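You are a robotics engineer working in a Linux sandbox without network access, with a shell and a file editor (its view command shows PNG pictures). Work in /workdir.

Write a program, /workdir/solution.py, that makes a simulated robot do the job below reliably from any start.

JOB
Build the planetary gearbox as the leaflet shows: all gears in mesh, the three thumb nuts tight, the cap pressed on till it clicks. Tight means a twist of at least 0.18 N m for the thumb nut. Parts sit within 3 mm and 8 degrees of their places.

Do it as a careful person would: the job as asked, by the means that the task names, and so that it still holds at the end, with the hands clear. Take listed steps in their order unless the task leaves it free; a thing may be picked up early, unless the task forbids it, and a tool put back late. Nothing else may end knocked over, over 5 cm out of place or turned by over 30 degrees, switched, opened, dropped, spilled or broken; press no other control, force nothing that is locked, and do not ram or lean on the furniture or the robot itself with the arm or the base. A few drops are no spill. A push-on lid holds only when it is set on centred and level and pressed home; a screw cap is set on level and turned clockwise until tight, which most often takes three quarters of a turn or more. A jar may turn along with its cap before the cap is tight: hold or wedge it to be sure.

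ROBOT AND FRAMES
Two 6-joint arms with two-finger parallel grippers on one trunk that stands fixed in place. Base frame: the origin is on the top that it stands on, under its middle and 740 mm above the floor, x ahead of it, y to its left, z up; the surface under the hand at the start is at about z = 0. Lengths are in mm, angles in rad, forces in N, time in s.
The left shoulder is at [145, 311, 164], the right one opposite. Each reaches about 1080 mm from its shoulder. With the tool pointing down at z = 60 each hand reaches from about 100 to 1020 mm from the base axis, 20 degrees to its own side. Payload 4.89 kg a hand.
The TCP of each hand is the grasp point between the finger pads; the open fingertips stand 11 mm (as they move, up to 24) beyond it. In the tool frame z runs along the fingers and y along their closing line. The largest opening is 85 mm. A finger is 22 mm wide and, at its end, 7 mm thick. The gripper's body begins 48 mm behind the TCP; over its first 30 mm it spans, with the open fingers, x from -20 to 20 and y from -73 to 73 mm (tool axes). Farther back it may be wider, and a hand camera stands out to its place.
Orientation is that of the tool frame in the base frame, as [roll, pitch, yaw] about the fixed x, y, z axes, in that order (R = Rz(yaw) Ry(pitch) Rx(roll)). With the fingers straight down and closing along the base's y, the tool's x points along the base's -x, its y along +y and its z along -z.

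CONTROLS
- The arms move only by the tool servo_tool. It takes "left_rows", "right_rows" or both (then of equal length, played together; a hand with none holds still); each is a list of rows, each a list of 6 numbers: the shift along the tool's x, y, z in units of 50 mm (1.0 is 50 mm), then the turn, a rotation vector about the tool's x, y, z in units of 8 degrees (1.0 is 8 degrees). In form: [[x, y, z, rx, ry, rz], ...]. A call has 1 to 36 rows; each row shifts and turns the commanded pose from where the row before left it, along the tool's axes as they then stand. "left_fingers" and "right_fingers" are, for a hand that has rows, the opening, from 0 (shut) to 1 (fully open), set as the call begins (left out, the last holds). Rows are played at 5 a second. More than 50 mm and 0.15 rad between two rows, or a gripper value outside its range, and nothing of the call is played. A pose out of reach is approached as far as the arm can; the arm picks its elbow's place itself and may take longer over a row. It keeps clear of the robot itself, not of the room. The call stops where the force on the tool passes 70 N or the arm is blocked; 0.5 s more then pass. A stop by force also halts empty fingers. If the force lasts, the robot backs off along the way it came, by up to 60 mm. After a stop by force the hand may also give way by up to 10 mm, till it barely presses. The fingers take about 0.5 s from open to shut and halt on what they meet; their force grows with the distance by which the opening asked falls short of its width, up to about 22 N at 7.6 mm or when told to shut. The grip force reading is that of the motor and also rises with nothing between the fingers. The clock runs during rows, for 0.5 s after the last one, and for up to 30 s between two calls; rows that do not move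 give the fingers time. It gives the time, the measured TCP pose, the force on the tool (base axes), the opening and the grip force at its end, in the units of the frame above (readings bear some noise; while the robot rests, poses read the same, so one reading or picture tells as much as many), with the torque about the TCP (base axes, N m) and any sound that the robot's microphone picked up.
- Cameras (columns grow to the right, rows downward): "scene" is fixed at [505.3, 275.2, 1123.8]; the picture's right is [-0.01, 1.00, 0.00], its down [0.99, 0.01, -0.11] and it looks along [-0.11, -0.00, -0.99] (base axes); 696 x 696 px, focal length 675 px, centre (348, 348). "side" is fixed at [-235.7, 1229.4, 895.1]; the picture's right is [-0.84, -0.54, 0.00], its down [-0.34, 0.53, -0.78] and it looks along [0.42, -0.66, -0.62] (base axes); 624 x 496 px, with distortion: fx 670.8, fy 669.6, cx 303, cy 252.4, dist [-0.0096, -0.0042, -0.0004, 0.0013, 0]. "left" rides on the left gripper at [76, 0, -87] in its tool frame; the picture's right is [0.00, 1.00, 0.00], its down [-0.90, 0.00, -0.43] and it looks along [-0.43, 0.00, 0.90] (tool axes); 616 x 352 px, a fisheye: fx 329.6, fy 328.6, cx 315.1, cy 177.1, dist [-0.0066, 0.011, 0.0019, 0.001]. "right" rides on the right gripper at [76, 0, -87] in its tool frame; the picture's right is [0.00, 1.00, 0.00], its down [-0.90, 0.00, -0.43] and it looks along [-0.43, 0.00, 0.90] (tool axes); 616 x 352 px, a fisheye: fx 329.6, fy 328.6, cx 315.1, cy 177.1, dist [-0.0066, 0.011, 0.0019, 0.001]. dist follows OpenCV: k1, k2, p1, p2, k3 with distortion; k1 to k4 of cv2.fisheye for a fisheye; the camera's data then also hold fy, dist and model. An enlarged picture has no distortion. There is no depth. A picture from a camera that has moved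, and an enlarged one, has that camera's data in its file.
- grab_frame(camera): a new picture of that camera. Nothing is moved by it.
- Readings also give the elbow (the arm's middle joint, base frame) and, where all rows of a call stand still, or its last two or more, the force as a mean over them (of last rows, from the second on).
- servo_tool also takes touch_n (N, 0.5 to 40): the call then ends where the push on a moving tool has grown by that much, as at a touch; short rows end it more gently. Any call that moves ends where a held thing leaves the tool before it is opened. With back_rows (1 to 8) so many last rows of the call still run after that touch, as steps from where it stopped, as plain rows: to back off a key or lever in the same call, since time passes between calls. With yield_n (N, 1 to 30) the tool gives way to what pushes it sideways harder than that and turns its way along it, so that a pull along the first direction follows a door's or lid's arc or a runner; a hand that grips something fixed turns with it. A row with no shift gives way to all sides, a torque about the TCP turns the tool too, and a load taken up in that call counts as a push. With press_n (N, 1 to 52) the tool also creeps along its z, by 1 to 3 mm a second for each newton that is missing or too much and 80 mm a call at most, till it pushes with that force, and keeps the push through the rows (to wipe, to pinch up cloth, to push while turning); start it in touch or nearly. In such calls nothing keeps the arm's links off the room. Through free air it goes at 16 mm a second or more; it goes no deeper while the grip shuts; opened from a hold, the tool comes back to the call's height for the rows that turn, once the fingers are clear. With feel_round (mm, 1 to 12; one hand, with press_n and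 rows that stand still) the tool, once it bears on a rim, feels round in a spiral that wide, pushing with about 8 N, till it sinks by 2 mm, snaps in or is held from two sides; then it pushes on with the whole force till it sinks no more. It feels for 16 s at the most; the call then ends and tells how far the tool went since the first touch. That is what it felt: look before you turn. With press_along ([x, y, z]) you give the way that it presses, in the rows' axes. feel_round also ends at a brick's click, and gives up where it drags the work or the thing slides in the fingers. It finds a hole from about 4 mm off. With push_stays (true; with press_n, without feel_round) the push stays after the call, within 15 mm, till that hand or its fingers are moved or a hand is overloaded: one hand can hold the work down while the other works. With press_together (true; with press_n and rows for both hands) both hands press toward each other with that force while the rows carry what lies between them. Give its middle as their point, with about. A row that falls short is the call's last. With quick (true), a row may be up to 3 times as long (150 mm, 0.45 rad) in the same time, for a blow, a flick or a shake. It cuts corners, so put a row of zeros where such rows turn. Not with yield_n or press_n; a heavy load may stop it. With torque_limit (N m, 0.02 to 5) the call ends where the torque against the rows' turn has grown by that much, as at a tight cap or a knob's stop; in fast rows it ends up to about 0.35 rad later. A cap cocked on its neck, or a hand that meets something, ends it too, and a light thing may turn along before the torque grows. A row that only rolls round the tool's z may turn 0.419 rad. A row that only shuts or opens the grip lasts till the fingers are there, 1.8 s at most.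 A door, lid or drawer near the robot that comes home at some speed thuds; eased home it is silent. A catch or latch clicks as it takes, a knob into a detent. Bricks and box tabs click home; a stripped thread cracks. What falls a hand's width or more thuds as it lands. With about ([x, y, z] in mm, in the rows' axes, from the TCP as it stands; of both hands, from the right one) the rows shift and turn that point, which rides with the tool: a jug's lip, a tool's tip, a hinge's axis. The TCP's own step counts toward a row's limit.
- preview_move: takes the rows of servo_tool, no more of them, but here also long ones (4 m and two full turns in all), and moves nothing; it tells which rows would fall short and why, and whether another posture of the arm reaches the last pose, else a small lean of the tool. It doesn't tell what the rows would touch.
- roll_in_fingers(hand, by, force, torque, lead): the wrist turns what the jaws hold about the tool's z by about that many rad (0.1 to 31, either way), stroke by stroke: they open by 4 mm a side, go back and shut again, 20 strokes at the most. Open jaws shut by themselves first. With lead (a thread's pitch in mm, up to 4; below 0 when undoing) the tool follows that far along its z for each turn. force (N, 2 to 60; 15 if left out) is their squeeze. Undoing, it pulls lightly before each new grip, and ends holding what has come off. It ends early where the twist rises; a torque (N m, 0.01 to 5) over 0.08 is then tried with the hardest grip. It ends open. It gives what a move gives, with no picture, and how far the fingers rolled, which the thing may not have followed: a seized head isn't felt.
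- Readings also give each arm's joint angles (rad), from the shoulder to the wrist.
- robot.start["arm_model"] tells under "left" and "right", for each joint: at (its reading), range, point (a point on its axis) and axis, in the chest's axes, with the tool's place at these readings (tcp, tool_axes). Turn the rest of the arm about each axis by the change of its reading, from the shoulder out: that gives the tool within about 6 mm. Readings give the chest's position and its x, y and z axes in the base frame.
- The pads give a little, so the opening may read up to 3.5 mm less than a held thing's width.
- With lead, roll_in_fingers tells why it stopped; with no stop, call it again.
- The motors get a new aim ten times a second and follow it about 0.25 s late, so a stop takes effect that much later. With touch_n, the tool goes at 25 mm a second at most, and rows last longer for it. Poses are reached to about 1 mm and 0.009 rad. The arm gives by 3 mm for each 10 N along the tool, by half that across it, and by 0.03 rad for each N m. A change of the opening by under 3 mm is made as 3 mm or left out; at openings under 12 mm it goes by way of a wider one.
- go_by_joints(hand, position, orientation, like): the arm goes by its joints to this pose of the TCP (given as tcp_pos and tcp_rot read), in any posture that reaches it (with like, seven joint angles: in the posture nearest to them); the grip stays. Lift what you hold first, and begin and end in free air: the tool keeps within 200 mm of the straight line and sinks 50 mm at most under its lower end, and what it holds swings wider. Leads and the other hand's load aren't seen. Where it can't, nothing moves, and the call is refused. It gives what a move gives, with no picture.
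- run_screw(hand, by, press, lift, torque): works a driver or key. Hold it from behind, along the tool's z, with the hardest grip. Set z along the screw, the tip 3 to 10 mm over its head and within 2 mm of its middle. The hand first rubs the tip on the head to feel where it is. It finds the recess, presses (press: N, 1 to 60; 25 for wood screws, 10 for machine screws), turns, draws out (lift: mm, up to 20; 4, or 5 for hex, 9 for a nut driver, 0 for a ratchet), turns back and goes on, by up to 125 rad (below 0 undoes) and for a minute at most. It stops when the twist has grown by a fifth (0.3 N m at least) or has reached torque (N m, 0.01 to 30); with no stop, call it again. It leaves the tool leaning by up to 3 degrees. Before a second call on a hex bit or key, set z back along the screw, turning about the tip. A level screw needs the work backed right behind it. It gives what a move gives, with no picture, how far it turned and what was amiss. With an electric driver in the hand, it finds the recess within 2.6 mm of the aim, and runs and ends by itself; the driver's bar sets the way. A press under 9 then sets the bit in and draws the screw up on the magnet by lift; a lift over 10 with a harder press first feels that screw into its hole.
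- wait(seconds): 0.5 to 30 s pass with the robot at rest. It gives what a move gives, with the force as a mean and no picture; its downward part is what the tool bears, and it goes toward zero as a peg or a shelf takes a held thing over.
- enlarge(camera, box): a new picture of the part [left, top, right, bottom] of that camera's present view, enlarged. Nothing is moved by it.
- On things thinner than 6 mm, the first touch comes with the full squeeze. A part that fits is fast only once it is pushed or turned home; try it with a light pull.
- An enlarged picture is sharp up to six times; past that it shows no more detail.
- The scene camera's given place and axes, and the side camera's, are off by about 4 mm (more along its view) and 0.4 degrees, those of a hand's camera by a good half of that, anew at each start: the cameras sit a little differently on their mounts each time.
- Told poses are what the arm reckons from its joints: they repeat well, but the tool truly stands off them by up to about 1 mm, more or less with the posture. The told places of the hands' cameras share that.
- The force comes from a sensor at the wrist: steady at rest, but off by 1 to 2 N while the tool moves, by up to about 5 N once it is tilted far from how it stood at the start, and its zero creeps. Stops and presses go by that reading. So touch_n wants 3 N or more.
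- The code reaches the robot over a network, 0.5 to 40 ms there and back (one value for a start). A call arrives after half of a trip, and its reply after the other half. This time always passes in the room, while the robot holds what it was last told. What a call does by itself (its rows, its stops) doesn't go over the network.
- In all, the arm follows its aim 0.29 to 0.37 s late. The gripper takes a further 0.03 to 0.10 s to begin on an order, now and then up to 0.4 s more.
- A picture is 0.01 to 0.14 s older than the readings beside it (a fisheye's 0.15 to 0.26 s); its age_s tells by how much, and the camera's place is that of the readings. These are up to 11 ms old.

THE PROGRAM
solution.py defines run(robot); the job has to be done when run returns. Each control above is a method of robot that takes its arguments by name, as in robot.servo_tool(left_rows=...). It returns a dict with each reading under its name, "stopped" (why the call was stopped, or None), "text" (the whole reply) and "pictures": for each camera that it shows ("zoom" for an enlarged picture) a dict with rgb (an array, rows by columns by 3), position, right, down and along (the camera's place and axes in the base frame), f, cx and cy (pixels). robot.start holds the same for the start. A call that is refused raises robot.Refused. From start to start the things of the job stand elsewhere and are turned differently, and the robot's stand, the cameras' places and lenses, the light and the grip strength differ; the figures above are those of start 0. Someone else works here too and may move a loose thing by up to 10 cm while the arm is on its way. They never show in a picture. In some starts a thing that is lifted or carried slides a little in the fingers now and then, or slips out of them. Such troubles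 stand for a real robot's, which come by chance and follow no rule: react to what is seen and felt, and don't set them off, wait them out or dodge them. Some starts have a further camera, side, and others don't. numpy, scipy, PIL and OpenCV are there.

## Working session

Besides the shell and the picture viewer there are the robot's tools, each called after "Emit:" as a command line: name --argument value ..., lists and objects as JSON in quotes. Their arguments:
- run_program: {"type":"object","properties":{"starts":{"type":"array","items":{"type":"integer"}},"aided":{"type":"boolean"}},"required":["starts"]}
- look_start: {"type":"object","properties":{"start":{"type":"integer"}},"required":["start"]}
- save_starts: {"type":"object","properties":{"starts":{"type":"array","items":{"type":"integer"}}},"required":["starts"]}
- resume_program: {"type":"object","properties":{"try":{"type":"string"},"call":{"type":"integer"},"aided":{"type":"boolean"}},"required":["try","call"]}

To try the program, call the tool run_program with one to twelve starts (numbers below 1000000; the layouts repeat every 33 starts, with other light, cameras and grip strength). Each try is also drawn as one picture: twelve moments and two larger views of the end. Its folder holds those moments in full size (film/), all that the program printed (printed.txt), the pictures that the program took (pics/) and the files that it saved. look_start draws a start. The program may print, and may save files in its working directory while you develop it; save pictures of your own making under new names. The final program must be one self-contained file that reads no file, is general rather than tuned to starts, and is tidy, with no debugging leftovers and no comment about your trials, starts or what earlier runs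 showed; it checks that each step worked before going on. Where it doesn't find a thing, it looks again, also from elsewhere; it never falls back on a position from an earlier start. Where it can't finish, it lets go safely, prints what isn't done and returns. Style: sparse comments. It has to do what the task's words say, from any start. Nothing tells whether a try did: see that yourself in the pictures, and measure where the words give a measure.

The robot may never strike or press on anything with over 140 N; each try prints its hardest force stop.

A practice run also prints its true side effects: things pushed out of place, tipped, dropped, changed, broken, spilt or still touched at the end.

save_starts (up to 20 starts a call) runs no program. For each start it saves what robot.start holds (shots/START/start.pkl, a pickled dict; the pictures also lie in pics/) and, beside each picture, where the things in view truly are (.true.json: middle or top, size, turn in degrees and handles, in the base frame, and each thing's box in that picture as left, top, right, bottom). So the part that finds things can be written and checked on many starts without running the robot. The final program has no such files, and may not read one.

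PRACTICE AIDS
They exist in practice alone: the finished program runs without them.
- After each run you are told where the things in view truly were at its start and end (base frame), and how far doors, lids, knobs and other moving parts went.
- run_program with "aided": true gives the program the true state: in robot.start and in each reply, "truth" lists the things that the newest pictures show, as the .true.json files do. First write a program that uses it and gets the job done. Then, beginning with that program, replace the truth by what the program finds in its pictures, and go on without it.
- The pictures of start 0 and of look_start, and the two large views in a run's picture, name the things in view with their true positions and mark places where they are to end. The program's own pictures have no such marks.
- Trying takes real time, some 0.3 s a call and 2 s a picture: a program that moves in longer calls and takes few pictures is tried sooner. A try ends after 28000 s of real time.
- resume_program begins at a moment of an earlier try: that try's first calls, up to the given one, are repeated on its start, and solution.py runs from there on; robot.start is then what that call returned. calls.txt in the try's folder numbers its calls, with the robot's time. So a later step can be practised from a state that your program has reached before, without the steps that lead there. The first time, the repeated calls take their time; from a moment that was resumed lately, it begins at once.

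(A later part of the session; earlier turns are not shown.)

```bash
cd /workdir && cat src/a_geo.py src/b_shape.py src/c_parts.py
```

```text
"""Builds the two-stage planetary gearbox. Lengths are in mm, angles in rad."""
import functools
import itertools
from typing import NamedTuple

import cv2
import numpy as np
from scipy import ndimage
from scipy.optimize import least_squares
from scipy.spatial.transform import Rotation

cv2.setNumThreads(1)
DEG = np.pi / 180
UP = np.array([0.0, 0.0, 1.0])


# ---------------------------------------------------------------- frames

def unit(v):
    v = np.asarray(v, float)
    return v / (np.linalg.norm(v, axis=-1, keepdims=True) + 1e-12)


def wrap(angle, period=2 * np.pi):
    return (angle + period / 2) % period - period / 2


def polar(r, angle, z=0.0):
    return np.stack(np.broadcast_arrays(r * np.cos(angle), r * np.sin(angle), z), -1).astype(float)


def turn(rotvec):
    return cv2.Rodrigues(np.asarray(rotvec, float))[0]


def rotvec(R):
    return Rotation.from_matrix(R[:3, :3]).as_rotvec()


def frame(p=(0, 0, 0), R=np.eye(3)):
    T = np.eye(4)
    T[:3, :3], T[:3, 3] = R, p
    return T


def upright(p=(0, 0, 0), yaw=0.0):
    return frame(p, turn(UP * yaw))


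def downward(p=(0, 0, 0), yaw=0.0):
    """Tool pose with the fingers straight down and the hand camera on the side of yaw."""
    return frame(p, turn(UP * yaw) @ np.diag([1.0, -1.0, -1.0]))


def inverse(T):
    return frame(-T[:3, :3].T @ T[:3, 3], T[:3, :3].T)


def apply(T, P):
    return np.asarray(P, float) @ T[:3, :3].T + T[:3, 3]


def shifted(T, by):
    return frame(T[:3, 3] + by, T[:3, :3])


def at_height(T, z):
    return shifted(T, UP * (z - T[2, 3]))


def turned_about(T, point, vec):
    R = turn(vec)
    return frame(point + R @ (T[:3, 3] - point), R @ T[:3, :3])


def yaw_of(T):
    return np.arctan2(T[1, 0], T[0, 0])


def tilt_of(T):
    return np.arccos(np.clip(T[2, 2], -1, 1))


def heading(v):
    return np.arctan2(v[1], v[0])


def flat_gap(a, b):
    return float(np.hypot(a[0] - b[0], a[1] - b[1]))


# ---------------------------------------------------------------- shapes of the parts

class Shape:
    """Edges of a part, with height maps of its top and underside to tell which edges are hidden."""
    CELL = 0.2

    def __init__(self, radius, height, fold, spacing):
        self.radius, self.height, self.fold, self.spacing = radius, height, fold, spacing
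        self.half = int(radius / self.CELL) + 4
        n = 2 * self.half + 1
        self.top, self.under = np.full((n, n), -99, 'f4'), np.full((n, n), 999, 'f4')
        self.points, self.tangents, self.walls, self.marks = np.zeros((0, 3)), np.zeros((0, 3)), [], []

    def grid(self):
        axis = (np.arange(2 * self.half + 1, dtype='f4') - self.half) * self.CELL
        return np.meshgrid(axis, axis, indexing='ij', sparse=True)

    def solid(self, inside, low, high):
        self.top = np.where(inside, np.maximum(self.top, high), self.top).astype('f4')
        self.under = np.where(inside, np.minimum(self.under, low), self.under).astype('f4')

    def edge(self, points, tangents):
        self.points = np.vstack([self.points, points])
        self.tangents = np.vstack([self.tangents, np.broadcast_to(tangents, np.shape(points))])

    def between(self, a, b):
        a, b = np.asarray(a, float), np.asarray(b, float)
        n = max(1, round(np.linalg.norm(b - a) / self.spacing))
        return a + (np.arange(n)[:, None] + 0.5) / n * (b - a)

    def line(self, a, b):
        self.edge(self.between(a, b), unit(np.subtract(b, a)))

    def circle(self, r, z, at=(0, 0, 0)):
        n = 6 * max(2, round(r / self.spacing))
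        angles = np.arange(n) * 2 * np.pi / n
        self.edge(polar(r, angles, z) + at, polar(1, angles + np.pi / 2))

    def mark(self, colour, r, z, at=(0, 0, 0)):
        self.marks.append((colour, polar(r, np.arange(24) * 15 * DEG, z) + at))
        return self

    def lathe(self, profile, at=(0, 0, 0)):
        """Body of revolution; the profile (r, z) runs from the outer foot up and inward."""
        x, y = self.grid()
        r = np.hypot(x - at[0], y - at[1])
        radii, heights = np.array(profile, float)[::-1].T
        self.solid((r >= radii[0]) & (r <= radii[-1]), heights.min(),
                   np.interp(r, radii + 1e-6 * np.arange(len(radii)), heights))
        for radius, z in profile:
            if radius > 0:
                self.circle(radius, z, at)
        for (r0, z0), (r1, z1) in zip(profile, profile[1:]):
            if r0 == r1 and z1 > z0:
                self.walls.append((np.asarray(at, float), r0, z0, z1))

    def prism(self, corners, low, high):
        corners = np.asarray(corners)[:, :2]
        mask = np.zeros(self.top.shape, 'u1')
        cv2.fillPoly(mask, [np.round((corners[:, ::-1] / self.CELL + self.half) * 16).astype('i4')], 1, shift=4)
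        self.solid(mask > 0, low, high)
        for z in (low, high):
            for a, b in zip(corners, np.roll(corners, -1, 0)):
                self.line([*a, z], [*b, z])

    def teeth(self, count, phase, flank, low, high, roof):
        """Teeth with roof-shaped ends; the flank lists (radius, half width) from the inside out."""
        x, y = self.grid()
        r, off = np.hypot(x, y), wrap(np.arctan2(y, x) - phase, 2 * np.pi / count)
        along, across = r * np.cos(off), abs(r * np.sin(off))
        radii, widths = np.array(flank).T
        width = np.interp(along, radii, widths, left=-1, right=-1)
        drop = roof * across / np.maximum(width, 0.1)
        self.solid(across <= width, low + drop, high - drop)
        for k in range(count):
            T = upright(yaw=phase + k * 2 * np.pi / count)
            self.line(*apply(T, [(radii[0], 0, high), (radii[-1], 0, high)]))
            for side, z in itertools.product((-1, 1), (low + roof, high - roof)):
                for (r0, w0), (r1, w1) in zip(flank, flank[1:]):
                    self.line(*apply(T, [(r0, side * w0, z), (r1, side * w1, z)]))

    def inside(self, P, slack=0.0):
        i, j = (np.clip(np.rint(P[..., k] / self.CELL).astype(int) + self.half, 0, 2 * self.half) for k in (0, 1))
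        return (P[..., 2] < self.top[i, j] - slack) & (P[..., 2] > self.under[i, j] + slack)

    def finish(self):
        side = np.cross(self.tangents, UP) * 0.45
        real = ~(self.inside(self.points + side, -0.05) & self.inside(self.points - side, -0.05))
        self.points, self.tangents = self.points[real], self.tangents[real]
        return self

    def hides(self, P, eye):
        rays, bound = unit(eye - P), np.hypot(self.radius, self.height / 2)
        to_middle = UP * self.height / 2 - P
        nearest = (to_middle * rays).sum(1)
        near = (np.linalg.norm(to_middle - nearest[:, None] * rays, axis=1) < bound) & (nearest > -bound)
        hidden = np.zeros(len(P), bool)
        if near.any():
            starts, rays = (P + rays * (nearest - bound).clip(0)[:, None])[near].astype('f4'), rays[near].astype('f4')
            reach = min(2 * bound, ((self.height - starts[:, 2]) / rays[:, 2].clip(0.01)).max())
            steps = np.r_[0.8:6:0.6, 6:max(reach, 0) + 7:1.5].astype('f4')
            hidden[near] = self.inside(starts[:, None] + rays[:, None] * steps[:, None], 0.15).any(1)
        return hidden

    def cloud(self):
        return self.points[np.unique(np.round(self.points / 4), axis=0, return_index=True)[1]]

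    def edges(self, eye):
        """Points and tangents of the edges that are seen from eye, in the part's own frame."""
        points, tangents = [self.points], [self.tangents]
        for at, r, low, high in self.walls:
            gap = flat_gap(eye, at)
            if gap > r + 0.15 * abs(eye[2]):
                for side in (-1, 1):
                    foot = at + polar(r, heading(eye - at) + side * np.arccos(r / gap))
                    points.append(self.between(foot + UP * low, foot + UP * high))
                    tangents.append(np.broadcast_to(UP, points[-1].shape))
        points, tangents = np.vstack(points), np.vstack(tangents)
        side = unit(np.cross(tangents, eye - points)) * 0.3
        seen = ~(self.hides(points + side, eye) & self.hides(points - side, eye))
        return points[seen], tangents[seen]



POSTS = np.radians([90, 210, 330])
PINS = np.radians([30, 150, 270])
FLANK = [(11.8, 1.88), (14, 2.04), (15.5, 1.62), (17.2, 0.76)]


def base_shape():
    s = Shape(70, 109, 3, 2.5)
    s.lathe([(55, 35.5), (55, 45.8), (48, 45.8), (48, 43.4), (15.15, 43.4), (14.15, 42.4), (14.15, 38.4), (7.95, 38.4)])
    for at in polar(60, POSTS):
        s.lathe([(8.9, 10), (8.9, 45.8), (2.9, 45.8), (2.9, 107.3), (2, 108.4), (0, 108.4)], at)
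    return s.finish().mark('dull', 51.5, 45.8)


def board_shape():
    s = Shape(107, 12, 4, 4)
    s.prism(polar(106, np.radians([45, 135, 225, 315])), 0, 12)
    return s.finish()


def bearing_shape():
    s = Shape(14, 8, 0, 1.5)
    s.lathe([(14, 0.3), (14, 7.8), (6.1, 7.8)])
    s.finish()
    s.circle(11.7, 8)
    s.circle(8.2, 8)
    return s.mark('red', 10, 8)


def carrier_shape(plate, geared):
    s = Shape(38, plate + 21.2, 3, 2)
    top = plate + 5
    s.lathe([(16, plate), (16, top), (6, top), (6, top + 13.65), (4.6, top + 15.1), (0, top + 15.1)])
    for angle in PINS:
        s.prism(apply(upright(yaw=angle), [(5, -8, 0), (30, -8, 0), (30, 8, 0), (5, 8, 0)]), plate, top)
        s.lathe([(8, plate), (8, top), (4, top), (4, top + 14.8), (2.82, top + 16.2), (0, top + 16.2)], polar(30, angle))
    if geared:
        s.teeth(12, 0, FLANK, 0, 10, 2.1)
    stem = 11.5 if geared else 6
    s.lathe([(stem, 0), (stem, plate), (0, plate)])
    return s.finish().mark('green' if geared else 'red', 12, top)


def ring_shape():
    s = Shape(69, 23.6, 3, 3)
    s.lathe([(55, 0), (55, 23.6), (48, 23.6)])
    for at in polar(60, POSTS):
        s.lathe([(8.45, 0), (8.45, 23.6), (3.3, 23.6)], at)
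    s.teeth(36, 0, [(42.8, 0.65), (48, 3.3)], 3.5, 17.5, 2.8)
    return s.finish().mark('blue', 51.5, 23.6)


def planet_shape():
    s = Shape(17.5, 18, 12, 1.5)
    s.teeth(12, 0, FLANK, 0, 10, 2.1)
    s.lathe([(11.9, 0), (11.9, 9.5), (8, 9.5), (8, 17.5), (7.57, 18), (4.26, 18)])
    return s.finish().mark('yellow', 9.5, 9.5)


def sun_shape():
    s = Shape(17.5, 56, 6, 1.5)
    s.teeth(12, 0, FLANK, 0, 10, 2.1)
    s.lathe([(11.3, 0), (11.3, 17), (5.8, 17), (5.8, 36.2), (0, 36.2)])
    s.prism(polar(5.7, np.arange(6) * 60 * DEG), 36.2, 46.6)
    s.lathe([(3.63, 46.6), (3.63, 55), (2.6, 56), (0, 56)])
    return s.finish().mark('orange', 8.5, 17)


def lid_shape():
    s = Shape(69, 15, 3, 2.5)
    s.lathe([(55, 0), (55, 5), (19, 5), (19, 15), (15.1, 15), (14.15, 14), (14.15, 10), (7.4, 10)])
    for at in polar(60, POSTS):
        s.lathe([(8.85, 0), (8.85, 5), (3.4, 5)], at)
    return s.finish().mark('dull', 17, 15)


def nut_shape():
    s = Shape(13.1, 17, 8, 1.2)
    angles = np.arange(64) * np.pi / 32
    s.prism(polar(12.25 + 0.8 * np.cos(8 * angles), angles), 7, 17)
    s.lathe([(7.2, 0), (7.2, 7), (0, 7)])
    s.finish()
    s.circle(4.5, 17)
    s.circle(3.3, 17)
    return s.mark('grey', 8.5, 17)


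def crank_shape():
    s = Shape(44, 32, 1, 1.5)
    s.lathe([(11, 0), (11, 12), (0, 12)])
    s.prism([(8, -6.9), (42.6, -6.9), (42.6, 6.9), (8, 6.9)], 0, 6.6)
    s.lathe([(7, 6.6), (7, 29.7), (5, 32), (0, 32)], (36, 0, 0))
    s.finish()
    for a, b in itertools.pairwise(polar(5.95, np.arange(7) * 60 * DEG, 12)):
        s.line(a, b)
    return s.mark('grey', 8.5, 12).mark('red', 3, 30, (36, 0, 0))


def cap_shape():
    s = Shape(9, 12, 0, 1.2)
    s.lathe([(9, 0), (9, 10), (7, 12), (0, 12)])
    return s.finish().mark('white', 4.5, 12)


def holder_shape():
    s = Shape(19.5, 31, 0, 2)
    s.lathe([(19.5, 0), (19.5, 31), (7, 31)])
    return s.finish().mark('dull', 13, 31)


SHAPES = {'base': base_shape(), 'bearing': bearing_shape(), 'output carrier': carrier_shape(25.5, False),
          'middle carrier': carrier_shape(18.8, True), 'ring': ring_shape(), 'planet': planet_shape(),
          'sun': sun_shape(), 'lid': lid_shape(), 'nut': nut_shape(), 'crank': crank_shape(), 'cap': cap_shape(),
          'holder': holder_shape()}
BOARD = board_shape()
```

```bash
cd /workdir && cat src/d_view.py src/e_reach.py
```

```text
# ---------------------------------------------------------------- pictures and pose fitting

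OPPONENT = np.array([[0.45, 0.45, 0.45], [0.9, -0.9, 0.0], [0.5, 0.5, -1.0]], 'f4')


class View:
    """A pinhole picture with its camera's place and axes (rows: right, down, along)."""

    def __init__(self, picture, eye=None, axes=None):
        self.rgb = np.ascontiguousarray(picture['rgb'])
        self.eye = np.asarray(picture['position'] if eye is None else eye, float)
        self.axes = unit([picture[k] for k in ('right', 'down', 'along')]) if axes is None else axes
        self.f = picture['f']
        self.middle = np.array([picture['cx'], picture['cy']], float)
        self.screens, self.others, self.tool, self.wood = [], [], None, None

    def past(self, things, *meant):
        """From now on, the things other than those meant may hide what is looked for."""
        self.others = [thing for thing in things if thing not in meant and self.covers(thing.cloud, -20).any()]
        return self

    def smooth(self):
        return cv2.GaussianBlur(cv2.transform(self.rgb.astype('f4'), OPPONENT), (0, 0), 0.9)

    def grain(self):
        return grain_of(cv2.GaussianBlur(self.smooth, (0, 0), 0.8))

    def hues(self):
        r, g, b = np.moveaxis(np.log(cv2.GaussianBlur(self.rgb.astype('f4'), (0, 0), 0.8) + 8), 2, 0)
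        return np.dstack([r - g, g - b, g])

    def wood_hue(self):
        spots = np.mgrid[100:560:10, -600:600:10, 0:1].reshape(3, -1).T
        hues = sample(self.hues, self.project(spots[self.shows(spots)])[None])[0]
        return np.median(hues[hues[:, 1] >= np.percentile(hues[:, 1], 85) - 0.22], 0)

    def colours(self):
        """Masks of the colours, judged against the wood of the bench."""
        u, v, light = np.moveaxis(self.hues - self.wood, 2, 0)
        masks = {'yellow': (v > 0.4) & (u < 0.15) & (u > -0.35), 'orange': (v > 0.3) & (u > 0.22) & (v > 0.7 * u),
                 'green': (u < -0.45) & (v > -0.25), 'blue': (v < -0.62) & (u < 0),
                 'red': (u - 0.55 * v > 0.2) & (v < 0.7 * u)}
        plain = ~np.logical_or.reduce(list(masks.values()))
        dull = plain & ((v < -0.2) | (light < -0.8))
        grey = (dull | plain & (v + 0.25 * light < -0.24)) & (light < -0.15)
        return {**masks, 'dull': dull, 'grey': grey, 'white': dull & (light > -0.3), 'wood': plain & ~dull}

    def share(self, colour, P):
        """How many of the points in view have this colour."""
        P = P[self.shows(P)]
        return float(self.mask_at(self.colours[colour], P).mean()) if len(P) else 0.0

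    def mask_at(self, mask, P):
        u, v = np.moveaxis(self.project(P).clip(0, np.array(mask.shape[::-1]) - 1).astype(int), -1, 0)
        return mask[v, u]

    def project(self, P):
        d = (np.asarray(P, float) - self.eye) @ self.axes.T
        return self.middle + self.f * d[..., :2] / np.maximum(d[..., 2:], 1.0)

    def on_plane(self, uv, z):
        d = (np.asarray(uv, float) - self.middle) / self.f @ self.axes[:2] + self.axes[2]
        return self.eye + d * (z - self.eye[2]) / d[..., 2:]

    def scale(self, P):
        return self.f / max((P - self.eye) @ self.axes[2], 1.0)

    def covers(self, P, border=4):
        uv = self.project(P)
        return ((uv > border) & (uv < np.array(self.rgb.shape[1::-1]) - border)).all(-1)

    def shows(self, P):
        seen = self.covers(P)
        for screen in self.screens + [thing.hides for thing in self.others]:
            seen[seen] = ~screen(P[seen], self.eye)
        return seen

    def edges(self, shape, T):
        P, along = shape.edges(apply(inverse(T), self.eye))
        seen = self.shows(apply(T, P))
        return P[seen], along[seen]

    def trace(self, T, P, along):
        uv = self.project(apply(T, P))
        return uv, unit(self.project(apply(T, P + 0.05 * along)) - uv)[:, ::-1] * [1, -1]

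    def snap(self, uv, normal, reach):
        """Offset along each normal to the likeliest edge in the picture, and that edge's contrast."""
        steps = np.arange(-np.ceil(reach) - 1.5, np.ceil(reach) + 1.6, 0.5)
        line = uv[:, None] + steps[:, None] * normal[:, None]
        beside = (normal[:, ::-1] * [1, -1])[:, None]
        colour = sum(sample(self.smooth, line + k * beside) for k in (-1.5, 0, 1.5)) / 3
        slope = np.linalg.norm(colour[:, 2:] - colour[:, :-2], axis=2)
        a, b, c, steps = slope[:, :-2], slope[:, 1:-1], slope[:, 2:], steps[2:-2]
        merit = np.where((b > a) & (b >= c), np.sqrt(b) * np.exp(-0.7 * (steps / reach) ** 2), 0)
        pick = np.arange(len(uv)), merit.argmax(1)
        a, b, c = a[pick], b[pick], c[pick]
        offset = steps[pick[1]] + np.clip(0.25 * (a - c) / (a - 2 * b + c - 1e-6), -0.5, 0.5)
        return offset, np.where(merit[pick] > 0, b, 0)


def sample(image, uv):
    uv = (uv - 0.5).astype('f4')
    return cv2.remap(image, uv[..., 0], uv[..., 1], cv2.INTER_LINEAR, borderMode=cv2.BORDER_REPLICATE)


def fit(shape, view, T, spread, axes=np.eye(3), reaches=(1.6, 1.0, 0.6, 0.4, 0.3), prior=None, pivot=(0, 0, 0)):
    """Moves a pose until the shape's edges lie on the picture's; gives it and the share of edges that do.

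    spread tells how far the pose may be from prior: mm along the axes, then degrees about them.
    """
    prior = T if prior is None else prior
    spread = np.asarray(spread, float) * [1, 1, 1, DEG, DEG, DEG]
    for step, reach in enumerate(reaches):
        if step in (0, len(reaches) - 2):
            P, along = view.edges(shape, T)
        if len(P) < 12:
            return T, 0.0
        centre = apply(T, pivot)
        scale = view.scale(centre)
        pixels = max(reach * scale, 1.2 + 2.5 * reach)
        uv, normal = view.trace(T, P, along)
        offset, contrast = view.snap(uv, normal, pixels)
        strength = contrast ** 2 / (contrast ** 2 + 6)
        weight = strength / (1 + (2.5 * offset / pixels) ** 2) * 60 / len(P) / max(0.1 * scale, 0.5) ** 2
        world = apply(T, P)
        slant = ((uv - view.middle) * normal).sum(1, keepdims=True) / view.f
        pull = (normal @ view.axes[:2] - slant * view.axes[2]) * view.f / ((world - view.eye) @ view.axes[2:].T)
        J = np.hstack([pull @ axes, np.cross(world - centre, pull) @ axes]) * spread
        away = np.r_[(centre - apply(prior, pivot)) @ axes, rotvec(T[:3, :3] @ prior[:3, :3].T) @ axes]
        away = np.divide(away, spread, out=np.zeros(6), where=spread > 0)
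        change = spread * np.linalg.solve(J.T @ (J * weight[:, None]) + np.eye(6), J.T @ (weight * offset) - away)
        T = shifted(turned_about(T, centre, axes @ change[3:]), axes @ change[:3])
    return T, agreement(view, *view.trace(T, P, along), max(0.3 * scale, 1.0))


def agreement(view, uv, normal, slack):
    """From 0 for chance to 1 where a clear edge runs the right way through every point."""
    spots = uv[:, None] + np.linspace(-slack, slack, 3)[:, None] * normal[:, None]
    return float((sample(view.grain, spots).mean(1) * doubled(normal)).sum(1).mean())


def doubled(normal):
    return np.stack([normal[:, 0] ** 2 - normal[:, 1] ** 2, 2 * normal[:, 0] * normal[:, 1]], 1)


def grain_of(image):
    """The direction of the edges at each pixel, as a vector of twice the angle that fades with contrast."""
    gx, gy = (cv2.Sobel(image, cv2.CV_32F, *d, scale=1 / 4) for d in ((1, 0), (0, 1)))
    xx, yy, xy = (gx * gx).sum(2), (gy * gy).sum(2), (gx * gy).sum(2)
    return np.dstack([xx - yy, 2 * xy]) / (xx + yy + 1.5 * np.median(xx + yy) + 2)[..., None]


def search(shape, view, poses, span, coloured=True):
    """Slides each pose level by up to span; gives the best match of each, best first, as (score, pose)."""
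    scale = view.scale(poses[0][:3, 3])
    shrink = min(1.0, 6.5 / np.sqrt(shape.radius) / scale)

    def small(image):
        return cv2.resize(image.astype('f4'), None, fx=shrink, fy=shrink, interpolation=cv2.INTER_AREA)
    marks = shape.marks if coloured else []
    layers = np.dstack([grain_of(small(view.smooth)), *(small(view.colours[colour]) for colour, _ in marks)])
    slide, half = int(span * scale * shrink) + 1, int(np.hypot(shape.radius, shape.height) * scale * shrink * 1.2)
    layers, found = cv2.GaussianBlur(layers, (0, 0), 0.6), []
    for T in poses:
        P, along = view.edges(shape, T)
        centre = apply(T, UP * shape.height / 2)
        corner = np.floor(view.project(centre) * shrink).astype(int) - half
        template = np.zeros((2 * half + 1, 2 * half + 1, layers.shape[2]), 'f4')

        def stamp(uv, layer, values):
            u, v = (np.floor(uv * shrink).astype(int) - corner).clip(0, 2 * half).T
            np.add.at(template[..., layer], (v, u), values)
        uv, normal = view.trace(T, P, along)
        stamp(uv, slice(2), doubled(normal) / max(len(P), 20))
        for k, (_, spots) in enumerate(marks):
            stamp(view.project(apply(T, spots)), 2 + k, 0.3 / len(spots) / len(marks))
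        window = cv2.warpAffine(layers, np.c_[np.eye(2), slide - corner], (2 * (half + slide) + 1,) * 2)
        _, score, _, at = cv2.minMaxLoc(cv2.matchTemplate(window, template, cv2.TM_CCORR))
        moved = view.on_plane(view.project(centre) + (np.array(at) - slide) / shrink, centre[2])
        found.append((score, shifted(T, moved - centre)))
    return sorted(found, key=lambda match: -match[0])


# ---------------------------------------------------------------- where the arms can go

def tip_length(opening):
    return float(np.interp(opening, [0, 20, 40, 55, 70, 85], [23.7, 23.9, 22.4, 20.1, 16.4, 10.9]))


def hand_boxes(opening):
    """The gripper and its camera as boxes (low corner, high corner) in the tool frame; fingers first."""
    a, t = opening / 2, tip_length(opening)
    finger = [((-11, a, t - 38), (11, a + 7, t)), ((-7.5, a, t - 44), (7.5, a + 14, t - 6.5)),
              ((-13.5, a, t - 60), (13.5, a + 35, t - 44)), ((-19, 0.8 * a, t - 75), (19, 0.7 * a + 47, t - 58))]
    mirrored = [((x0, -y1, z0), (x1, -y0, z1)) for (x0, y0, z0), (x1, y1, z1) in finger]
    knuckle = 64 + 0.22 * a
    return np.array([*finger, *mirrored, ((-20, -knuckle, -90), (20, knuckle, t - 73)),
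                     ((-55, -25, -125), (0, 25, -83)), ((0, -25, -125), (98, 25, -83))], float)


def box_gap(poses, boxes, balls):
    """For each tool pose, the least distance of the boxes from the balls (x, y, z, radius)."""
    if not balls.size:
        return np.full(len(poses), 1e3)
    local = ((balls[..., :3] - poses[:, None, :3, 3]) @ poses[:, :3, :3]).astype('f4')
    least = np.inf
    for low, high in boxes.astype('f4'):
        x, y, z = np.moveaxis(np.maximum(low - local, local - high), -1, 0)
        outside = np.sqrt(x.clip(0) ** 2 + y.clip(0) ** 2 + z.clip(0) ** 2)
        least = np.minimum(least, outside + np.maximum(np.maximum(x, y), z).clip(None, 0))
    return (least - balls[..., 3]).min(1)


def ball_gap(a, b):
    if not b.size:
        return np.full(len(a), 1e3)
    p, q = a[..., :3], b[..., :3]
    square = (p * p).sum(-1)[..., None] + (q * q).sum(-1)[..., None, :] - 2 * p @ np.swapaxes(q, -1, -2)
    return (np.sqrt(square.clip(0)) - a[..., 3:] - b[..., None, :, 3]).min((1, 2))


def capsule(a, b, radius, count):
    a, b = np.broadcast_arrays(np.asarray(a, float), b)
    centres = np.linspace(a, b, count, axis=-2)
    return np.concatenate([centres, np.full((*centres.shape[:-1], 1), radius)], -1)


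MAST = np.vstack([capsule((0, 0, 0), (0, 0, 25), 56, 2), capsule((0, 0, 94), (-80, 0, 94), 28, 4),
                  capsule((-30, 0, 100), (-115, 0, 840), 25, 24), capsule((-120, -40, 850), (-120, 40, 850), 70, 2)])


class Posture:
    """The arm's links, as balls, for a batch of tool poses."""

    def __init__(self, foot, poses):
        side = -np.sign(foot[1])
        tool_x, tool_z, tcp = poses[:, :3, 0], poses[:, :3, 2], poses[:, :3, 3]
        wrist = tcp - 242 * tool_z
        offset = (wrist - foot).T
        self.heading = heading(offset) - side * np.arcsin(134 / np.hypot(*offset[:2]).clip(134))
        ahead, left = polar(1, self.heading), polar(1, self.heading + np.pi / 2)
        axis = unit(np.cross(tool_z, left))
        inward, hip, knee = side * left, foot + 164 * UP, wrist - 100 * axis
        out, rise = ((knee - hip) * ahead).sum(1), knee[:, 2] - hip[2]
        span = np.hypot(out, rise)
        lean = np.arctan2(out, rise) - np.arccos(((425 ** 2 - 392 ** 2 + span ** 2) / (850 * span)).clip(-1, 1))
        elbow = hip + 425 * (ahead * np.sin(lean)[:, None] + UP * np.cos(lean)[:, None])
        self.roll = np.arctan2((np.cross(axis, tool_x) * tool_z).sum(1), -(axis * tool_x).sum(1))
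        self.joint_room = np.minimum.reduce([812 - span, span - 122, (172 * DEG - abs(self.roll)) * 200,
                                             (0.97 - abs((tool_z * left).sum(1))) * 300, np.hypot(*offset[:2]) - 190,
                                             (130 * DEG - abs(self.heading)) * 200])
        self.upper = np.concatenate([
            capsule(foot + 0 * ahead, foot + 30 * UP, 76, 2), capsule(foot + 70 * UP + 0 * ahead, hip + 18 * UP, 73, 4),
            capsule(hip + 50 * inward, hip + 148 * inward, 72, 4),
            capsule(hip + 138 * inward, elbow + 138 * inward, 57, 11)], 1)
        self.middle = np.concatenate([
            capsule(elbow + 7 * inward, elbow + 158 * inward, 68, 5),
            capsule(elbow + 7 * inward, knee - 127 * inward, 42, 10)], 1)
        self.lower = np.concatenate([
            capsule(knee - 148 * inward, knee, 44, 6), capsule(knee - 20 * axis, wrist, 44, 5),
            capsule(wrist - 20 * tool_z, tcp - 115 * tool_z, 41, 6)], 1)
        self.balls = np.concatenate([self.upper, self.middle, self.lower], 1)
        self.hand = capsule(tcp - 20 * tool_z, tcp - 90 * tool_z + 25 * tool_x, 80, 2)
        self.poses = poses

    def own_gap(self, boxes):
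        return np.minimum(ball_gap(self.lower, self.upper) - 20, box_gap(self.poses, boxes, self.upper) - 7)

    def gap(self, boxes, balls):
        return np.minimum(ball_gap(self.balls[:, 6:], balls), box_gap(self.poses, boxes, balls))
```

```bash
cd /workdir && cat src/f_arm.py src/g_bench.py src/z_dev.py; cat build.py off.py s.py v.py ed.py
```

```text
# ---------------------------------------------------------------- one arm

class Trouble(Exception):
    """A step did not work as planned."""


def eased(count):
    t = np.arange(1, count + 1) / count
    return t - 0.6 * np.sin(2 * np.pi * t) / (2 * np.pi)


def straight(a, b, step=28.0, pace=eased):
    shift, spin = b[:3, 3] - a[:3, 3], rotvec(b[:3, :3] @ a[:3, :3].T)
    count = int(max(np.linalg.norm(shift) / step, np.linalg.norm(spin) / 0.09)) + 1
    return [frame(a[:3, 3] + t * shift, turn(t * spin) @ a[:3, :3]) for t in pace(count)]


def even(count):
    return np.arange(1, count + 1) / count


def lean_of(T):
    """The shortest turn that takes a downward tool to the slant of T."""
    axis = np.cross(-UP, T[:3, 2])
    return unit(axis) * np.arctan2(np.linalg.norm(axis), -T[2, 2])


class Arm:
    def __init__(self, robot, name):
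        self.robot, self.name, self.sounds = robot, name, ''
        self.foot = np.array(robot.start['arm_model'][name]['point'][0]) * [1, 1, 0]
        self.side = np.sign(self.foot[1])
        self.read(robot.start)
        self.goal, self.agreed, self.opening = self.pose, 3, 85.0
        self.lens = robot.start['pictures'][name]
        self.camera_place = apply(inverse(self.pose), self.lens['position'])
        self.camera_axes = View(self.lens).axes @ self.pose[:3, :3]
        self.mount, self.calibrated, self.wood = np.zeros(6), False, None
        self.load, self.hold, self.gripped = None, np.eye(4), 0.0

    def read(self, reply):
        def get(key):
            return reply[f'{self.name}_{key}']
        self.pose = frame(get('tcp_pos'), Rotation.from_euler('xyz', get('tcp_rot')).as_matrix())
        self.width, self.force, self.torque = get('width'), np.array(get('force')), np.array(get('ft_torque'))
        self.text = reply['text']
        self.sounds += ''.join(line for line in self.text.splitlines() if line.startswith('heard'))
        self.stopped = reply['stopped'] or ('out of reach' if 'as far as the arm can' in self.text else None)

    def posture(self, poses=None):
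        return Posture(self.foot, np.reshape(self.pose if poses is None else poses, (-1, 4, 4)))

    def rows(self, path):
        steps = [inverse(a) @ b for a, b in itertools.pairwise([self.goal, *path])]
        return {f'{self.name}_rows': [np.r_[s[:3, 3] / 50, rotvec(s) / (8 * DEG)].tolist() for s in steps]}

    def can_follow(self, path):
        reply = self.robot.preview_move(**self.rows(path[::-1][::len(path) // 36 + 1][::-1]))
        return 'fall short' not in reply['text']

    def play(self, path, opening=None, rest=0, **options):
        """Follows the poses; tells whether it got to the end."""
        path = [*path, *[path[-1]] * rest]
        if opening is not None:
            self.opening = opening
            options[f'{self.name}_fingers'] = opening / 85
        for first in range(0, len(path), 36):
            part = path[first:first + 36]
            self.read(self.robot.servo_tool(**self.rows(part), **options))
            log('  play', self.name, len(part), options, self.pose[:3, 3], 'err', self.pose[:3, 3] - part[-1][:3, 3], 'F', self.force, 'w', self.width, self.stopped or '', extra(self.text))  # dev
            if self.stopped:
                self.goal = self.pose if 'now the measured' in self.text else self.nearest_on([self.goal, *part])
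                break
            self.goal = part[-1]
        self.follow_reading()
        return not self.stopped

    def nearest_on(self, path):
        poses = [T for a, b in itertools.pairwise(path) for T in straight(a, b, 0.25, even)]
        return min(poses, key=lambda T: np.linalg.norm((T - self.pose) * [40, 40, 40, 1]))

    def follow_reading(self):
        """Rows count from the commanded pose, which is not told: estimate it from the readings."""
        shift, spin = self.pose[:3, 3] - self.goal[:3, 3], rotvec(self.pose[:3, :3] @ self.goal[:3, :3].T)
        if np.linalg.norm(self.force) < 4:
            astray = np.linalg.norm(shift) > 3 or np.linalg.norm(spin) > 1.5 * DEG
            self.agreed = 1 if astray else min(self.agreed + 1, 8)
            self.goal = frame(self.goal[:3, 3] + shift / self.agreed, turn(spin / self.agreed) @ self.goal[:3, :3])
        if self.load:
            self.load.pose = self.pose @ self.hold

    def move(self, target, step=28.0, **options):
        return self.play(straight(self.goal, target, step, even if step < 10 else eased), **options)

    def press(self, path, force):
        """Follows the poses while the tool creeps along its axis so as to push with this force."""
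        done = self.play(path, press_n=force)
        ahead = self.pose[:3, 2]
        self.goal, self.agreed = shifted(self.goal, ahead * ((self.pose - self.goal)[:3, 3] @ ahead + 0.3 * force)), 1
        return done

    def roll(self, **options):
        self.read(self.robot.roll_in_fingers(hand=self.name, **options))
        self.goal, self.agreed = self.pose, 1

    def sweep(self, a, b):
        """A straight move on which the last joint turns evenly, and so never crosses its end."""
        leans = lean_of(a), lean_of(b)
        yaws = np.array([yaw_of(turn(-lean) @ T[:3, :3]) for lean, T in zip(leans, (a, b))])
        rolls = wrap(yaws - np.pi - self.posture([a, b]).heading)
        count = int(np.linalg.norm(b[:3, 3] - a[:3, 3]) / 30) + 1
        while True:
            t = np.r_[0, eased(count)]
            places = a[:3, 3] + np.outer(t, b[:3, 3] - a[:3, 3])
            slants = [frame(p, turn(leans[0] + k * (leans[1] - leans[0]))) for p, k in zip(places, t)]
            yaws = np.pi + self.posture(slants @ downward()).heading + rolls[0] + t * (rolls[1] - rolls[0])
            path = np.array([T @ downward(yaw=yaw) for T, yaw in zip(slants, yaws)])
            fastest = np.linalg.norm(np.diff(path[:, :3, :3], axis=0), axis=(1, 2)).max() / np.sqrt(2)
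            if fastest < 0.145 or count > 150:
                return list(path[1:])
            count = int(count * fastest / 0.14) + 1

    def look(self, point, radius):
        """An enlarged picture of what lies within radius of the point."""
        ray = self.camera_axes @ (apply(inverse(self.pose), point) - self.camera_place)
        off_axis = np.arctan2(np.hypot(*ray[:2]), ray[2])
        half = self.lens['f'] * np.arctan(radius / np.linalg.norm(ray))
        middle = [self.lens['cx'], self.lens['cy']] + self.lens['f'] * off_axis * unit(ray[:2])
        return self.picture(middle, half, 5.5 * ray[2])

    def look_round(self):
        return self.picture([self.lens['cx'], self.lens['cy'] - 110], 270)

    def picture(self, middle, half, longest_focus=np.inf):
        picture = enlarged(self.robot, self.name, middle, half)
        if picture['f'] > longest_focus:
            k = longest_focus / picture['f']
            picture = {**picture, **{key: k * picture[key] for key in ('f', 'cx', 'cy')},
                       'rgb': cv2.resize(picture['rgb'], None, fx=k, fy=k, interpolation=cv2.INTER_AREA)}
        tool = frame(self.pose[:3, 3], turn(rotvec(View(picture).axes.T @ self.camera_axes)))
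        view = View(picture, *self.camera_at(tool, self.mount))
        view.screens.append(functools.partial(boxes_hide, hand_boxes(self.width)[:-1], inverse(tool)))
        self.wood = view.wood_hue() if self.wood is None else self.wood
        view.tool, view.wood = tool, self.wood
        return view

    def camera_at(self, tool, mount):
        return apply(tool, self.camera_place + mount[:3]), self.camera_axes @ turn(mount[3:] * DEG) @ tool[:3, :3].T


def enlarged(robot, camera, middle, half):
    rows, columns = robot.start['pictures'][camera]['rgb'].shape[:2]
    half = np.clip(half + max(6 - middle[1], middle[1] + 6 - rows, 0) * 1.3, 10, columns / 2 - 1)
    u, v = np.clip(middle, [half + 1, 6], [columns - half - 1, rows - 6])
    tall = min(0.8 * half, v - 1, rows - v - 1)
    box = [float(side) for side in (u - half, v - tall, u + half, v + tall)]
    return robot.enlarge(camera=camera, box=box)['pictures']['zoom']


def boxes_hide(boxes, to_tool, P, eye):
    P, eye = apply(to_tool, P), apply(to_tool, eye)
    ray = (P - eye)[:, None]
    with np.errstate(divide='ignore', invalid='ignore'):
        a, b = (boxes[:, 0] - 0.8 - eye) / ray, (boxes[:, 1] + 0.8 - eye) / ray
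    enter, leave = np.minimum(a, b).max(2), np.maximum(a, b).min(2)
    return ((enter < leave) & (enter > 0) & (enter < 1)).any(1)


# ---------------------------------------------------------------- finding things on the bench

# colour, least and greatest area, and the things that may look so from afar
PATCHES = [('blue', 5000, 32000, ['ring']), ('yellow', 400, 2400, ['planet']), ('orange', 350, 2200, ['sun']),
           ('green', 900, 4500, ['middle carrier']), ('red', 900, 4500, ['output carrier']),
           ('dull', 5000, 22000, ['base', 'lid']), ('red', 100, 900, ['bearing', 'crank']),
           ('grey', 900, 5000, ['lid', 'holder']), ('grey', 300, 1300, ['nut', 'bearing']),
           ('white', 140, 650, ['cap'])]


def outlines(mask, mode=cv2.RETR_EXTERNAL):
    return [c[:, 0] for c in cv2.findContours(mask.astype('u1'), mode, cv2.CHAIN_APPROX_NONE)[0] if len(c) > 7]


def patches(view):
    """Places on the bench that may show a part, as (point, radius, names)."""
    for colour, least, most, names in PATCHES:
        height = 0.5 * min(SHAPES[names[0]].height, 80)
        for outline in outlines(view.colours[colour]):
            rim = view.on_plane(outline + 0.5 + 0.5 * unit(outline - outline.mean(0)), height)
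            (x, y), radius = cv2.minEnclosingCircle(rim[:, :2].astype('f4'))
            point, area = np.array([x, y, height]), cv2.contourArea(rim[:, :2].astype('f4'))
            if not (least < area < most and radius ** 2 < 1.3 * area and view.shows(rim).all()):
                continue
            around = point + polar(radius + 10, np.arange(36) * 10 * DEG)
            if -110 < x < 800 and unit(view.eye - point)[2] > 0.62 and view.share('wood', around) > 0.45:
                yield point, radius, names


def least_score(name):
    return 0.55 if name in ('bearing', 'nut', 'cap', 'holder') else 0.4


def recognise(name, view, point, span):
    """The best pose of an upright part near the point, as (score, pose); the score is 0 where none fits."""
    shape = SHAPES[name]
    period = 2 * np.pi / shape.fold if shape.fold else 0
    yaws = np.linspace(0, period, int(period * np.sqrt(shape.radius) * 2.2) + 1, endpoint=False)
    poses = [upright((*point[:2], 0), yaw) @ frame(-shape.points.mean(0) * [1, 1, 0]) for yaw in yaws]
    results = []
    for _, T in search(shape, view, poses, span)[:2]:
        _, T = search(shape, view, [T], 4)[0]
        T, score = fit(shape, view, T, (4, 4, 2, 0.3, 0.3, 5 * bool(period)))
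        results.append((score * (min(view.share(c, apply(T, spots)) for c, spots in shape.marks) > 0.3), T))
    return max(results, key=lambda result: result[0])


class Thing:
    def __init__(self, name, pose):
        self.name, self.shape, self.pose = name, SHAPES[name], pose
        self.seat = np.eye(4) if name == 'base' else None

    @property
    def fitted(self):
        return self.seat is not None

    @property
    def place(self):
        return self.pose[:3, 3]

    @property
    def middle(self):
        return apply(self.pose, UP * self.shape.height / 2)

    @property
    def size(self):
        return np.hypot(self.shape.radius, self.shape.height / 3)

    @property
    def cloud(self):
        return apply(self.pose, self.shape.cloud)

    def hides(self, P, eye):
        return self.shape.hides(apply(inverse(self.pose), P), apply(inverse(self.pose), eye))

    def covers(self, view, point):
        hull = cv2.convexHull(view.project(self.cloud).astype('f4'))
        return cv2.pointPolygonTest(hull, view.project(point).tolist(), True) > -4 * view.scale(point)


class FixedCamera:
    def __init__(self, robot, name):
        self.robot, self.name, self.whole = robot, name, View(robot.start['pictures'][name])
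        self.wood = self.whole.wood_hue()

    def look(self, point, radius):
        return self.picture(self.whole.project(point), radius * self.whole.scale(point))

    def look_round(self):
        return self.look(np.array([300.0, 0, 0]), 950)

    def picture(self, middle, half):
        view = View(enlarged(self.robot, self.name, middle, half))
        view.wood = self.wood
        return view


class Clutter:
    """The room that stands and racks may fill: whatever no picture has seen through."""
    CELL = 14.0
    CORNER = np.array([-80.0, -1120.0, 0.0])

    def __init__(self):
        self.filled = np.zeros((68, 161, 30), bool)
        self.filled[20:, :, :21] = True
        self.field = None

    def remove(self, free):
        cells = np.argwhere(self.filled)
        self.filled[tuple(cells[free(self.CORNER + self.CELL * cells)].T)] = False
        self.field = None

    def carve(self, view):
        other = cv2.morphologyEx((~view.colours['wood']).astype('u1'), cv2.MORPH_OPEN, np.ones((2, 2)))
        other = cv2.dilate(other, cv2.getStructuringElement(cv2.MORPH_ELLIPSE, (int(view.f / 38) | 1,) * 2))
        cv2.fillPoly(other, [rim for rim in outlines(other == 0) if cv2.contourArea(rim) < 0.012 * other.size], 1)
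        self.remove(lambda P: view.covers(P) & (view.mask_at(other, P) == 0))

    def forget(self, thing):
        self.remove(lambda P: np.hypot(*(P - thing.place).T[:2]) < thing.shape.radius + 14)

    def gap(self, P):
        if self.field is None:
            solid = self.filled.copy()
            solid[..., 0] = ndimage.binary_opening(solid[..., 0], np.ones((2, 2)))
            for level in range(1, solid.shape[2]):
                solid[..., level] &= ndimage.maximum_filter(solid[..., level - 1], 3)
            self.field = self.CELL * np.where(solid, 1 - ndimage.distance_transform_edt(solid),
                                              ndimage.distance_transform_edt(~solid))
        cells = np.moveaxis((P - self.CORNER) / self.CELL, -1, 0)
        return ndimage.map_coordinates(self.field, cells, order=1, mode='nearest')


import sys, time, pickle, os
np.set_printoptions(precision=2, suppress=True, linewidth=220)
_LOG = []
def log(*a):
    if not _LOG: _LOG.extend([sys.stdout if os.environ.get('OFFLINE') else open('log.txt', 'w'), time.time()])
    print('%5.0f' % (time.time() - _LOG[1]), *[round(float(x), 2) if isinstance(x, (float, np.floating)) else x for x in a], file=_LOG[0], flush=True)
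def extra(text):
    return ' | '.join(l for l in text.split('\n') if not l.startswith(('left_', 'right_', 'chest', 'head pan', 'left joints', 'right joints', 'clock')))[:420]
_KEEP = [0]
def keep(name, view, **k):
    if os.environ.get('OFFLINE'): return
    _KEEP[0] += 1
    with open('views.pkl', 'ab') as f:
        pickle.dump(dict(k, n=_KEEP[0], name=name, jpg=cv2.imencode('.png', view.rgb)[1].tobytes(), eye=view.eye, axes=view.axes, f=view.f, middle=view.middle, tool=view.tool, wood=view.wood), f)
    return _KEEP[0]
RESUME = None
class Counted:
    def __init__(self, robot):
        self.robot, self.n, self.Refused, self.start, self.now = robot, 0, robot.Refused, robot.start, robot.start
        if RESUME:
            import base64, zlib
            self.saved = pickle.loads(zlib.decompress(base64.b85decode(RESUME))); self.start = self.saved['start']; self.n = self.saved['n']
    def __getattr__(self, k):
        def call(**a):
            self.n += 1
            return getattr(self.robot, k)(**a)
        return call
def checkpoint(job, done):
    log('=== STEP', done, STEPS[done].name, 'call', job.robot.n)
    if os.environ.get('OFFLINE'): return
    start = dict(job.robot.start); start['pictures'] = {k: dict(p, rgb=0 * p['rgb'] + 100) for k, p in start['pictures'].items()}
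    d = dict(done=done, n=job.robot.n, start=start, things=[(t.name, t.pose, t.seat) for t in job.things], parts=[job.things.index(p) for p in job.gearbox.parts], filled=job.clutter.filled, refused=job.refused,
             arms=[{k: v for k, v in vars(a).items() if k not in ('robot', 'lens', 'load')} for a in job.arms], wood=[c.wood for c in job.cameras])
    import zlib
    with open('states.pkl', 'ab') as f: pickle.dump((done, d['n'], zlib.compress(pickle.dumps(d))), f)
def restore(job):
    if not RESUME: return 0
    d = job.robot.saved
    for name, pose, seat in d['things']:
        job.things.append(Thing(name, pose)); job.things[-1].seat = seat
    job.gearbox = Gearbox(job); job.gearbox.parts = [job.things[i] for i in d['parts']]
    job.clutter.filled, job.refused = d['filled'], d['refused']
    for a, v in zip(job.arms, d['arms']): vars(a).update(v); a.read(job.robot.now)
    for c, w in zip(job.cameras, d['wood']): c.wood = w
    return d['done']
import glob,sys,re
final='final' in sys.argv
s=''.join(open(f).read() for f in sorted(glob.glob('/workdir/src/*.py')) if not (final and 'z_dev' in f))
if final: s=''.join(l for l in s.splitlines(True) if not l.rstrip().endswith('# dev'))
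for a in sys.argv[1:]:
    if a.endswith('.py'): s+='\n\n'+open(a).read()
for a in sys.argv[1:]:
    if '@' in a:
        import pickle,base64
        r,k=a.split('@'); f=open(f'/workdir/runs/{r}/states.pkl','rb')
        while True:
            done,n,blob=pickle.load(f)
            if done==int(k): break
        s+='\nRESUME = %r\n'%base64.b85encode(blob); print('resume at call',n)
compile(s,'solution.py','exec')
open('/workdir/solution.py','w').write(s); print(len(s.splitlines()),'lines')
import os,glob,json
os.environ['OFFLINE']='1'
exec(''.join(open(f).read() for f in sorted(glob.glob('/workdir/src/*.py'))))
from PIL import Image, ImageDraw
def records(run):
    out=[]
    with open(glob.glob(f'/workdir/runs/{run}/views.pkl')[0],'rb') as f:
        while True:
            try: out.append(pickle.load(f))
            except Exception: return out
def mkview(d):
    v=View(dict(rgb=cv2.imdecode(np.frombuffer(d['jpg'],'u1'),1),f=d['f'],cx=d['middle'][0],cy=d['middle'][1]),d['eye'],d['axes']); v.tool=d['tool']; v.d=d; v.wood=d.get('wood'); v.name=d['name']
    return v
def views(run): return [mkview(d) for d in records(run)]
NAMES={'gearbox base':('base',(0,-5.3)),'ring gear':('ring',(0,-6.75)),'output carrier':('output carrier',(0,7.5)),'middle carrier':('middle carrier',(0,7.5)),'planet gear':('planet',(0,0)),'sun gear':('sun',(0,0)),'gearbox lid':('lid',(0,-6.75)),'ball bearing':('bearing',(0,0)),'gearbox crank':('crank',(-16,0))}
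def truth(s):
    th={}
    for f in glob.glob(f'/workdir/shots/{s%33}/pics/*.true.json'):
        for t in json.load(open(f))['things']:
            k,o=NAMES[t['name']]; th[k,tuple(t['centre'])]=(k,upright((*t['centre'][:2],t['foot_top_z'][0]),t['yaw']*DEG)@frame((*o,0)))
    return list(th.values())
def show(ims,cols=4,size=None,out='view/m.png',labels=None):
    ims=[Image.fromarray(np.asarray(i)) if not isinstance(i,Image.Image) else i for i in ims]
    if size: ims=[i.resize((int(i.width*size/max(i.size)),int(i.height*size/max(i.size))),Image.LANCZOS) for i in ims]
    w=max(i.width for i in ims);h=max(i.height for i in ims); cols=min(cols,len(ims))
    W=Image.new('RGB',(w*cols,h*((len(ims)+cols-1)//cols)))
    for k,i in enumerate(ims):
        i=i.convert('RGB')
        if labels: ImageDraw.Draw(i).text((3,3),str(labels[k]),fill='magenta',font_size=15,stroke_width=1,stroke_fill='black')
        W.paste(i,(w*(k%cols),h*(k//cols)))
    W.save('/workdir/'+out)
def overlay(v,*items):
    im=v.rgb.copy()
    for kind,T in items:
        for u in v.project(apply(T,v.edges(SHAPES[kind],T)[0])): cv2.circle(im,(int(u[0]*8-4),int(u[1]*8-4)),10,(0,255,255),-1,cv2.LINE_AA,3)
    return im
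import zlib
class Fake:
    class Refused(Exception): pass
def job_at(run,k):
    global RESUME
    f=open(f'/workdir/runs/{run}/states.pkl','rb')
    while True:
        done,n,blob=pickle.load(f)
        if done==k: break
    r=Fake(); r.saved=pickle.loads(zlib.decompress(blob)); r.start=r.now=r.saved['start']
    j=Job(r); RESUME=1; restore(j); RESUME=None
    for a in j.arms: a.pose=a.goal
    return j
def cmap(j):
    j.clutter.gap(np.zeros((1,3))); s=j.clutter.field<=0
    h=(s*np.arange(1,31)).max(2); im=cv2.applyColorMap((h*11).clip(0,255).astype('u1'),cv2.COLORMAP_JET)[...,::-1].copy(); im[h==0]=30
    im=cv2.resize(im,None,fx=5,fy=5,interpolation=cv2.INTER_NEAREST)
    def px(p): return (int((p[1]+1120)/14*5+2),int((p[0]+80)/14*5+2))
    for t in j.things: cv2.circle(im,px(t.place),int(t.shape.radius/14*5),(255,255,255),1)
    for a in j.arms: cv2.circle(im,px(a.foot),27,(255,0,255),1)
    return im[::-1,::-1].copy()
import sys,glob,re
for f in sorted(glob.glob(f'/workdir/runs/{sys.argv[1]}*/log.txt')):
    L=open(f).read().splitlines(); step=''
    print('##',f.split('/')[-2],L[-1][:6],'s')
    for l in L:
        m=re.search(r'=== STEP (\d+ .*) call',l)
        if m: step=m[1]
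        if re.search(sys.argv[2] if len(sys.argv)>2 else r'TROUBLE|bring out|lower [01]\.|gone|heard: (?!snap)',l): print('  ',step,'|',re.sub(r'\s+',' ',l.replace('np.float64',''))[:int(sys.argv[3]) if len(sys.argv)>3 else 150])
from off import *
# v.py COLS SIZE run n n n [run n ...] ; n with + gets overlay
ims=[];lab=[];R={}
for a in sys.argv[3:]:
    if 'start' in a: R={d['n']:d for d in records(a)}; run=a; continue
    d=R[int(a.rstrip('+'))]; v=mkview(d)
    ims.append(overlay(v,*([(d['kind'],d['pose'])] if 'kind' in d else [])) if a.endswith('+') else v.rgb); lab.append(f"{run[9:]} {d['n']} {d['name']} {d.get('kind','')}")
show(ims,int(sys.argv[1]),int(sys.argv[2]),labels=lab)
def sub(f,a,b):
    import glob
    f=glob.glob('/workdir/src/'+f+'*.py')[0]
    s=open(f).read(); assert s.count(a)==1,(f,s.count(a),a); open(f,'w').write(s.replace(a,b))
```

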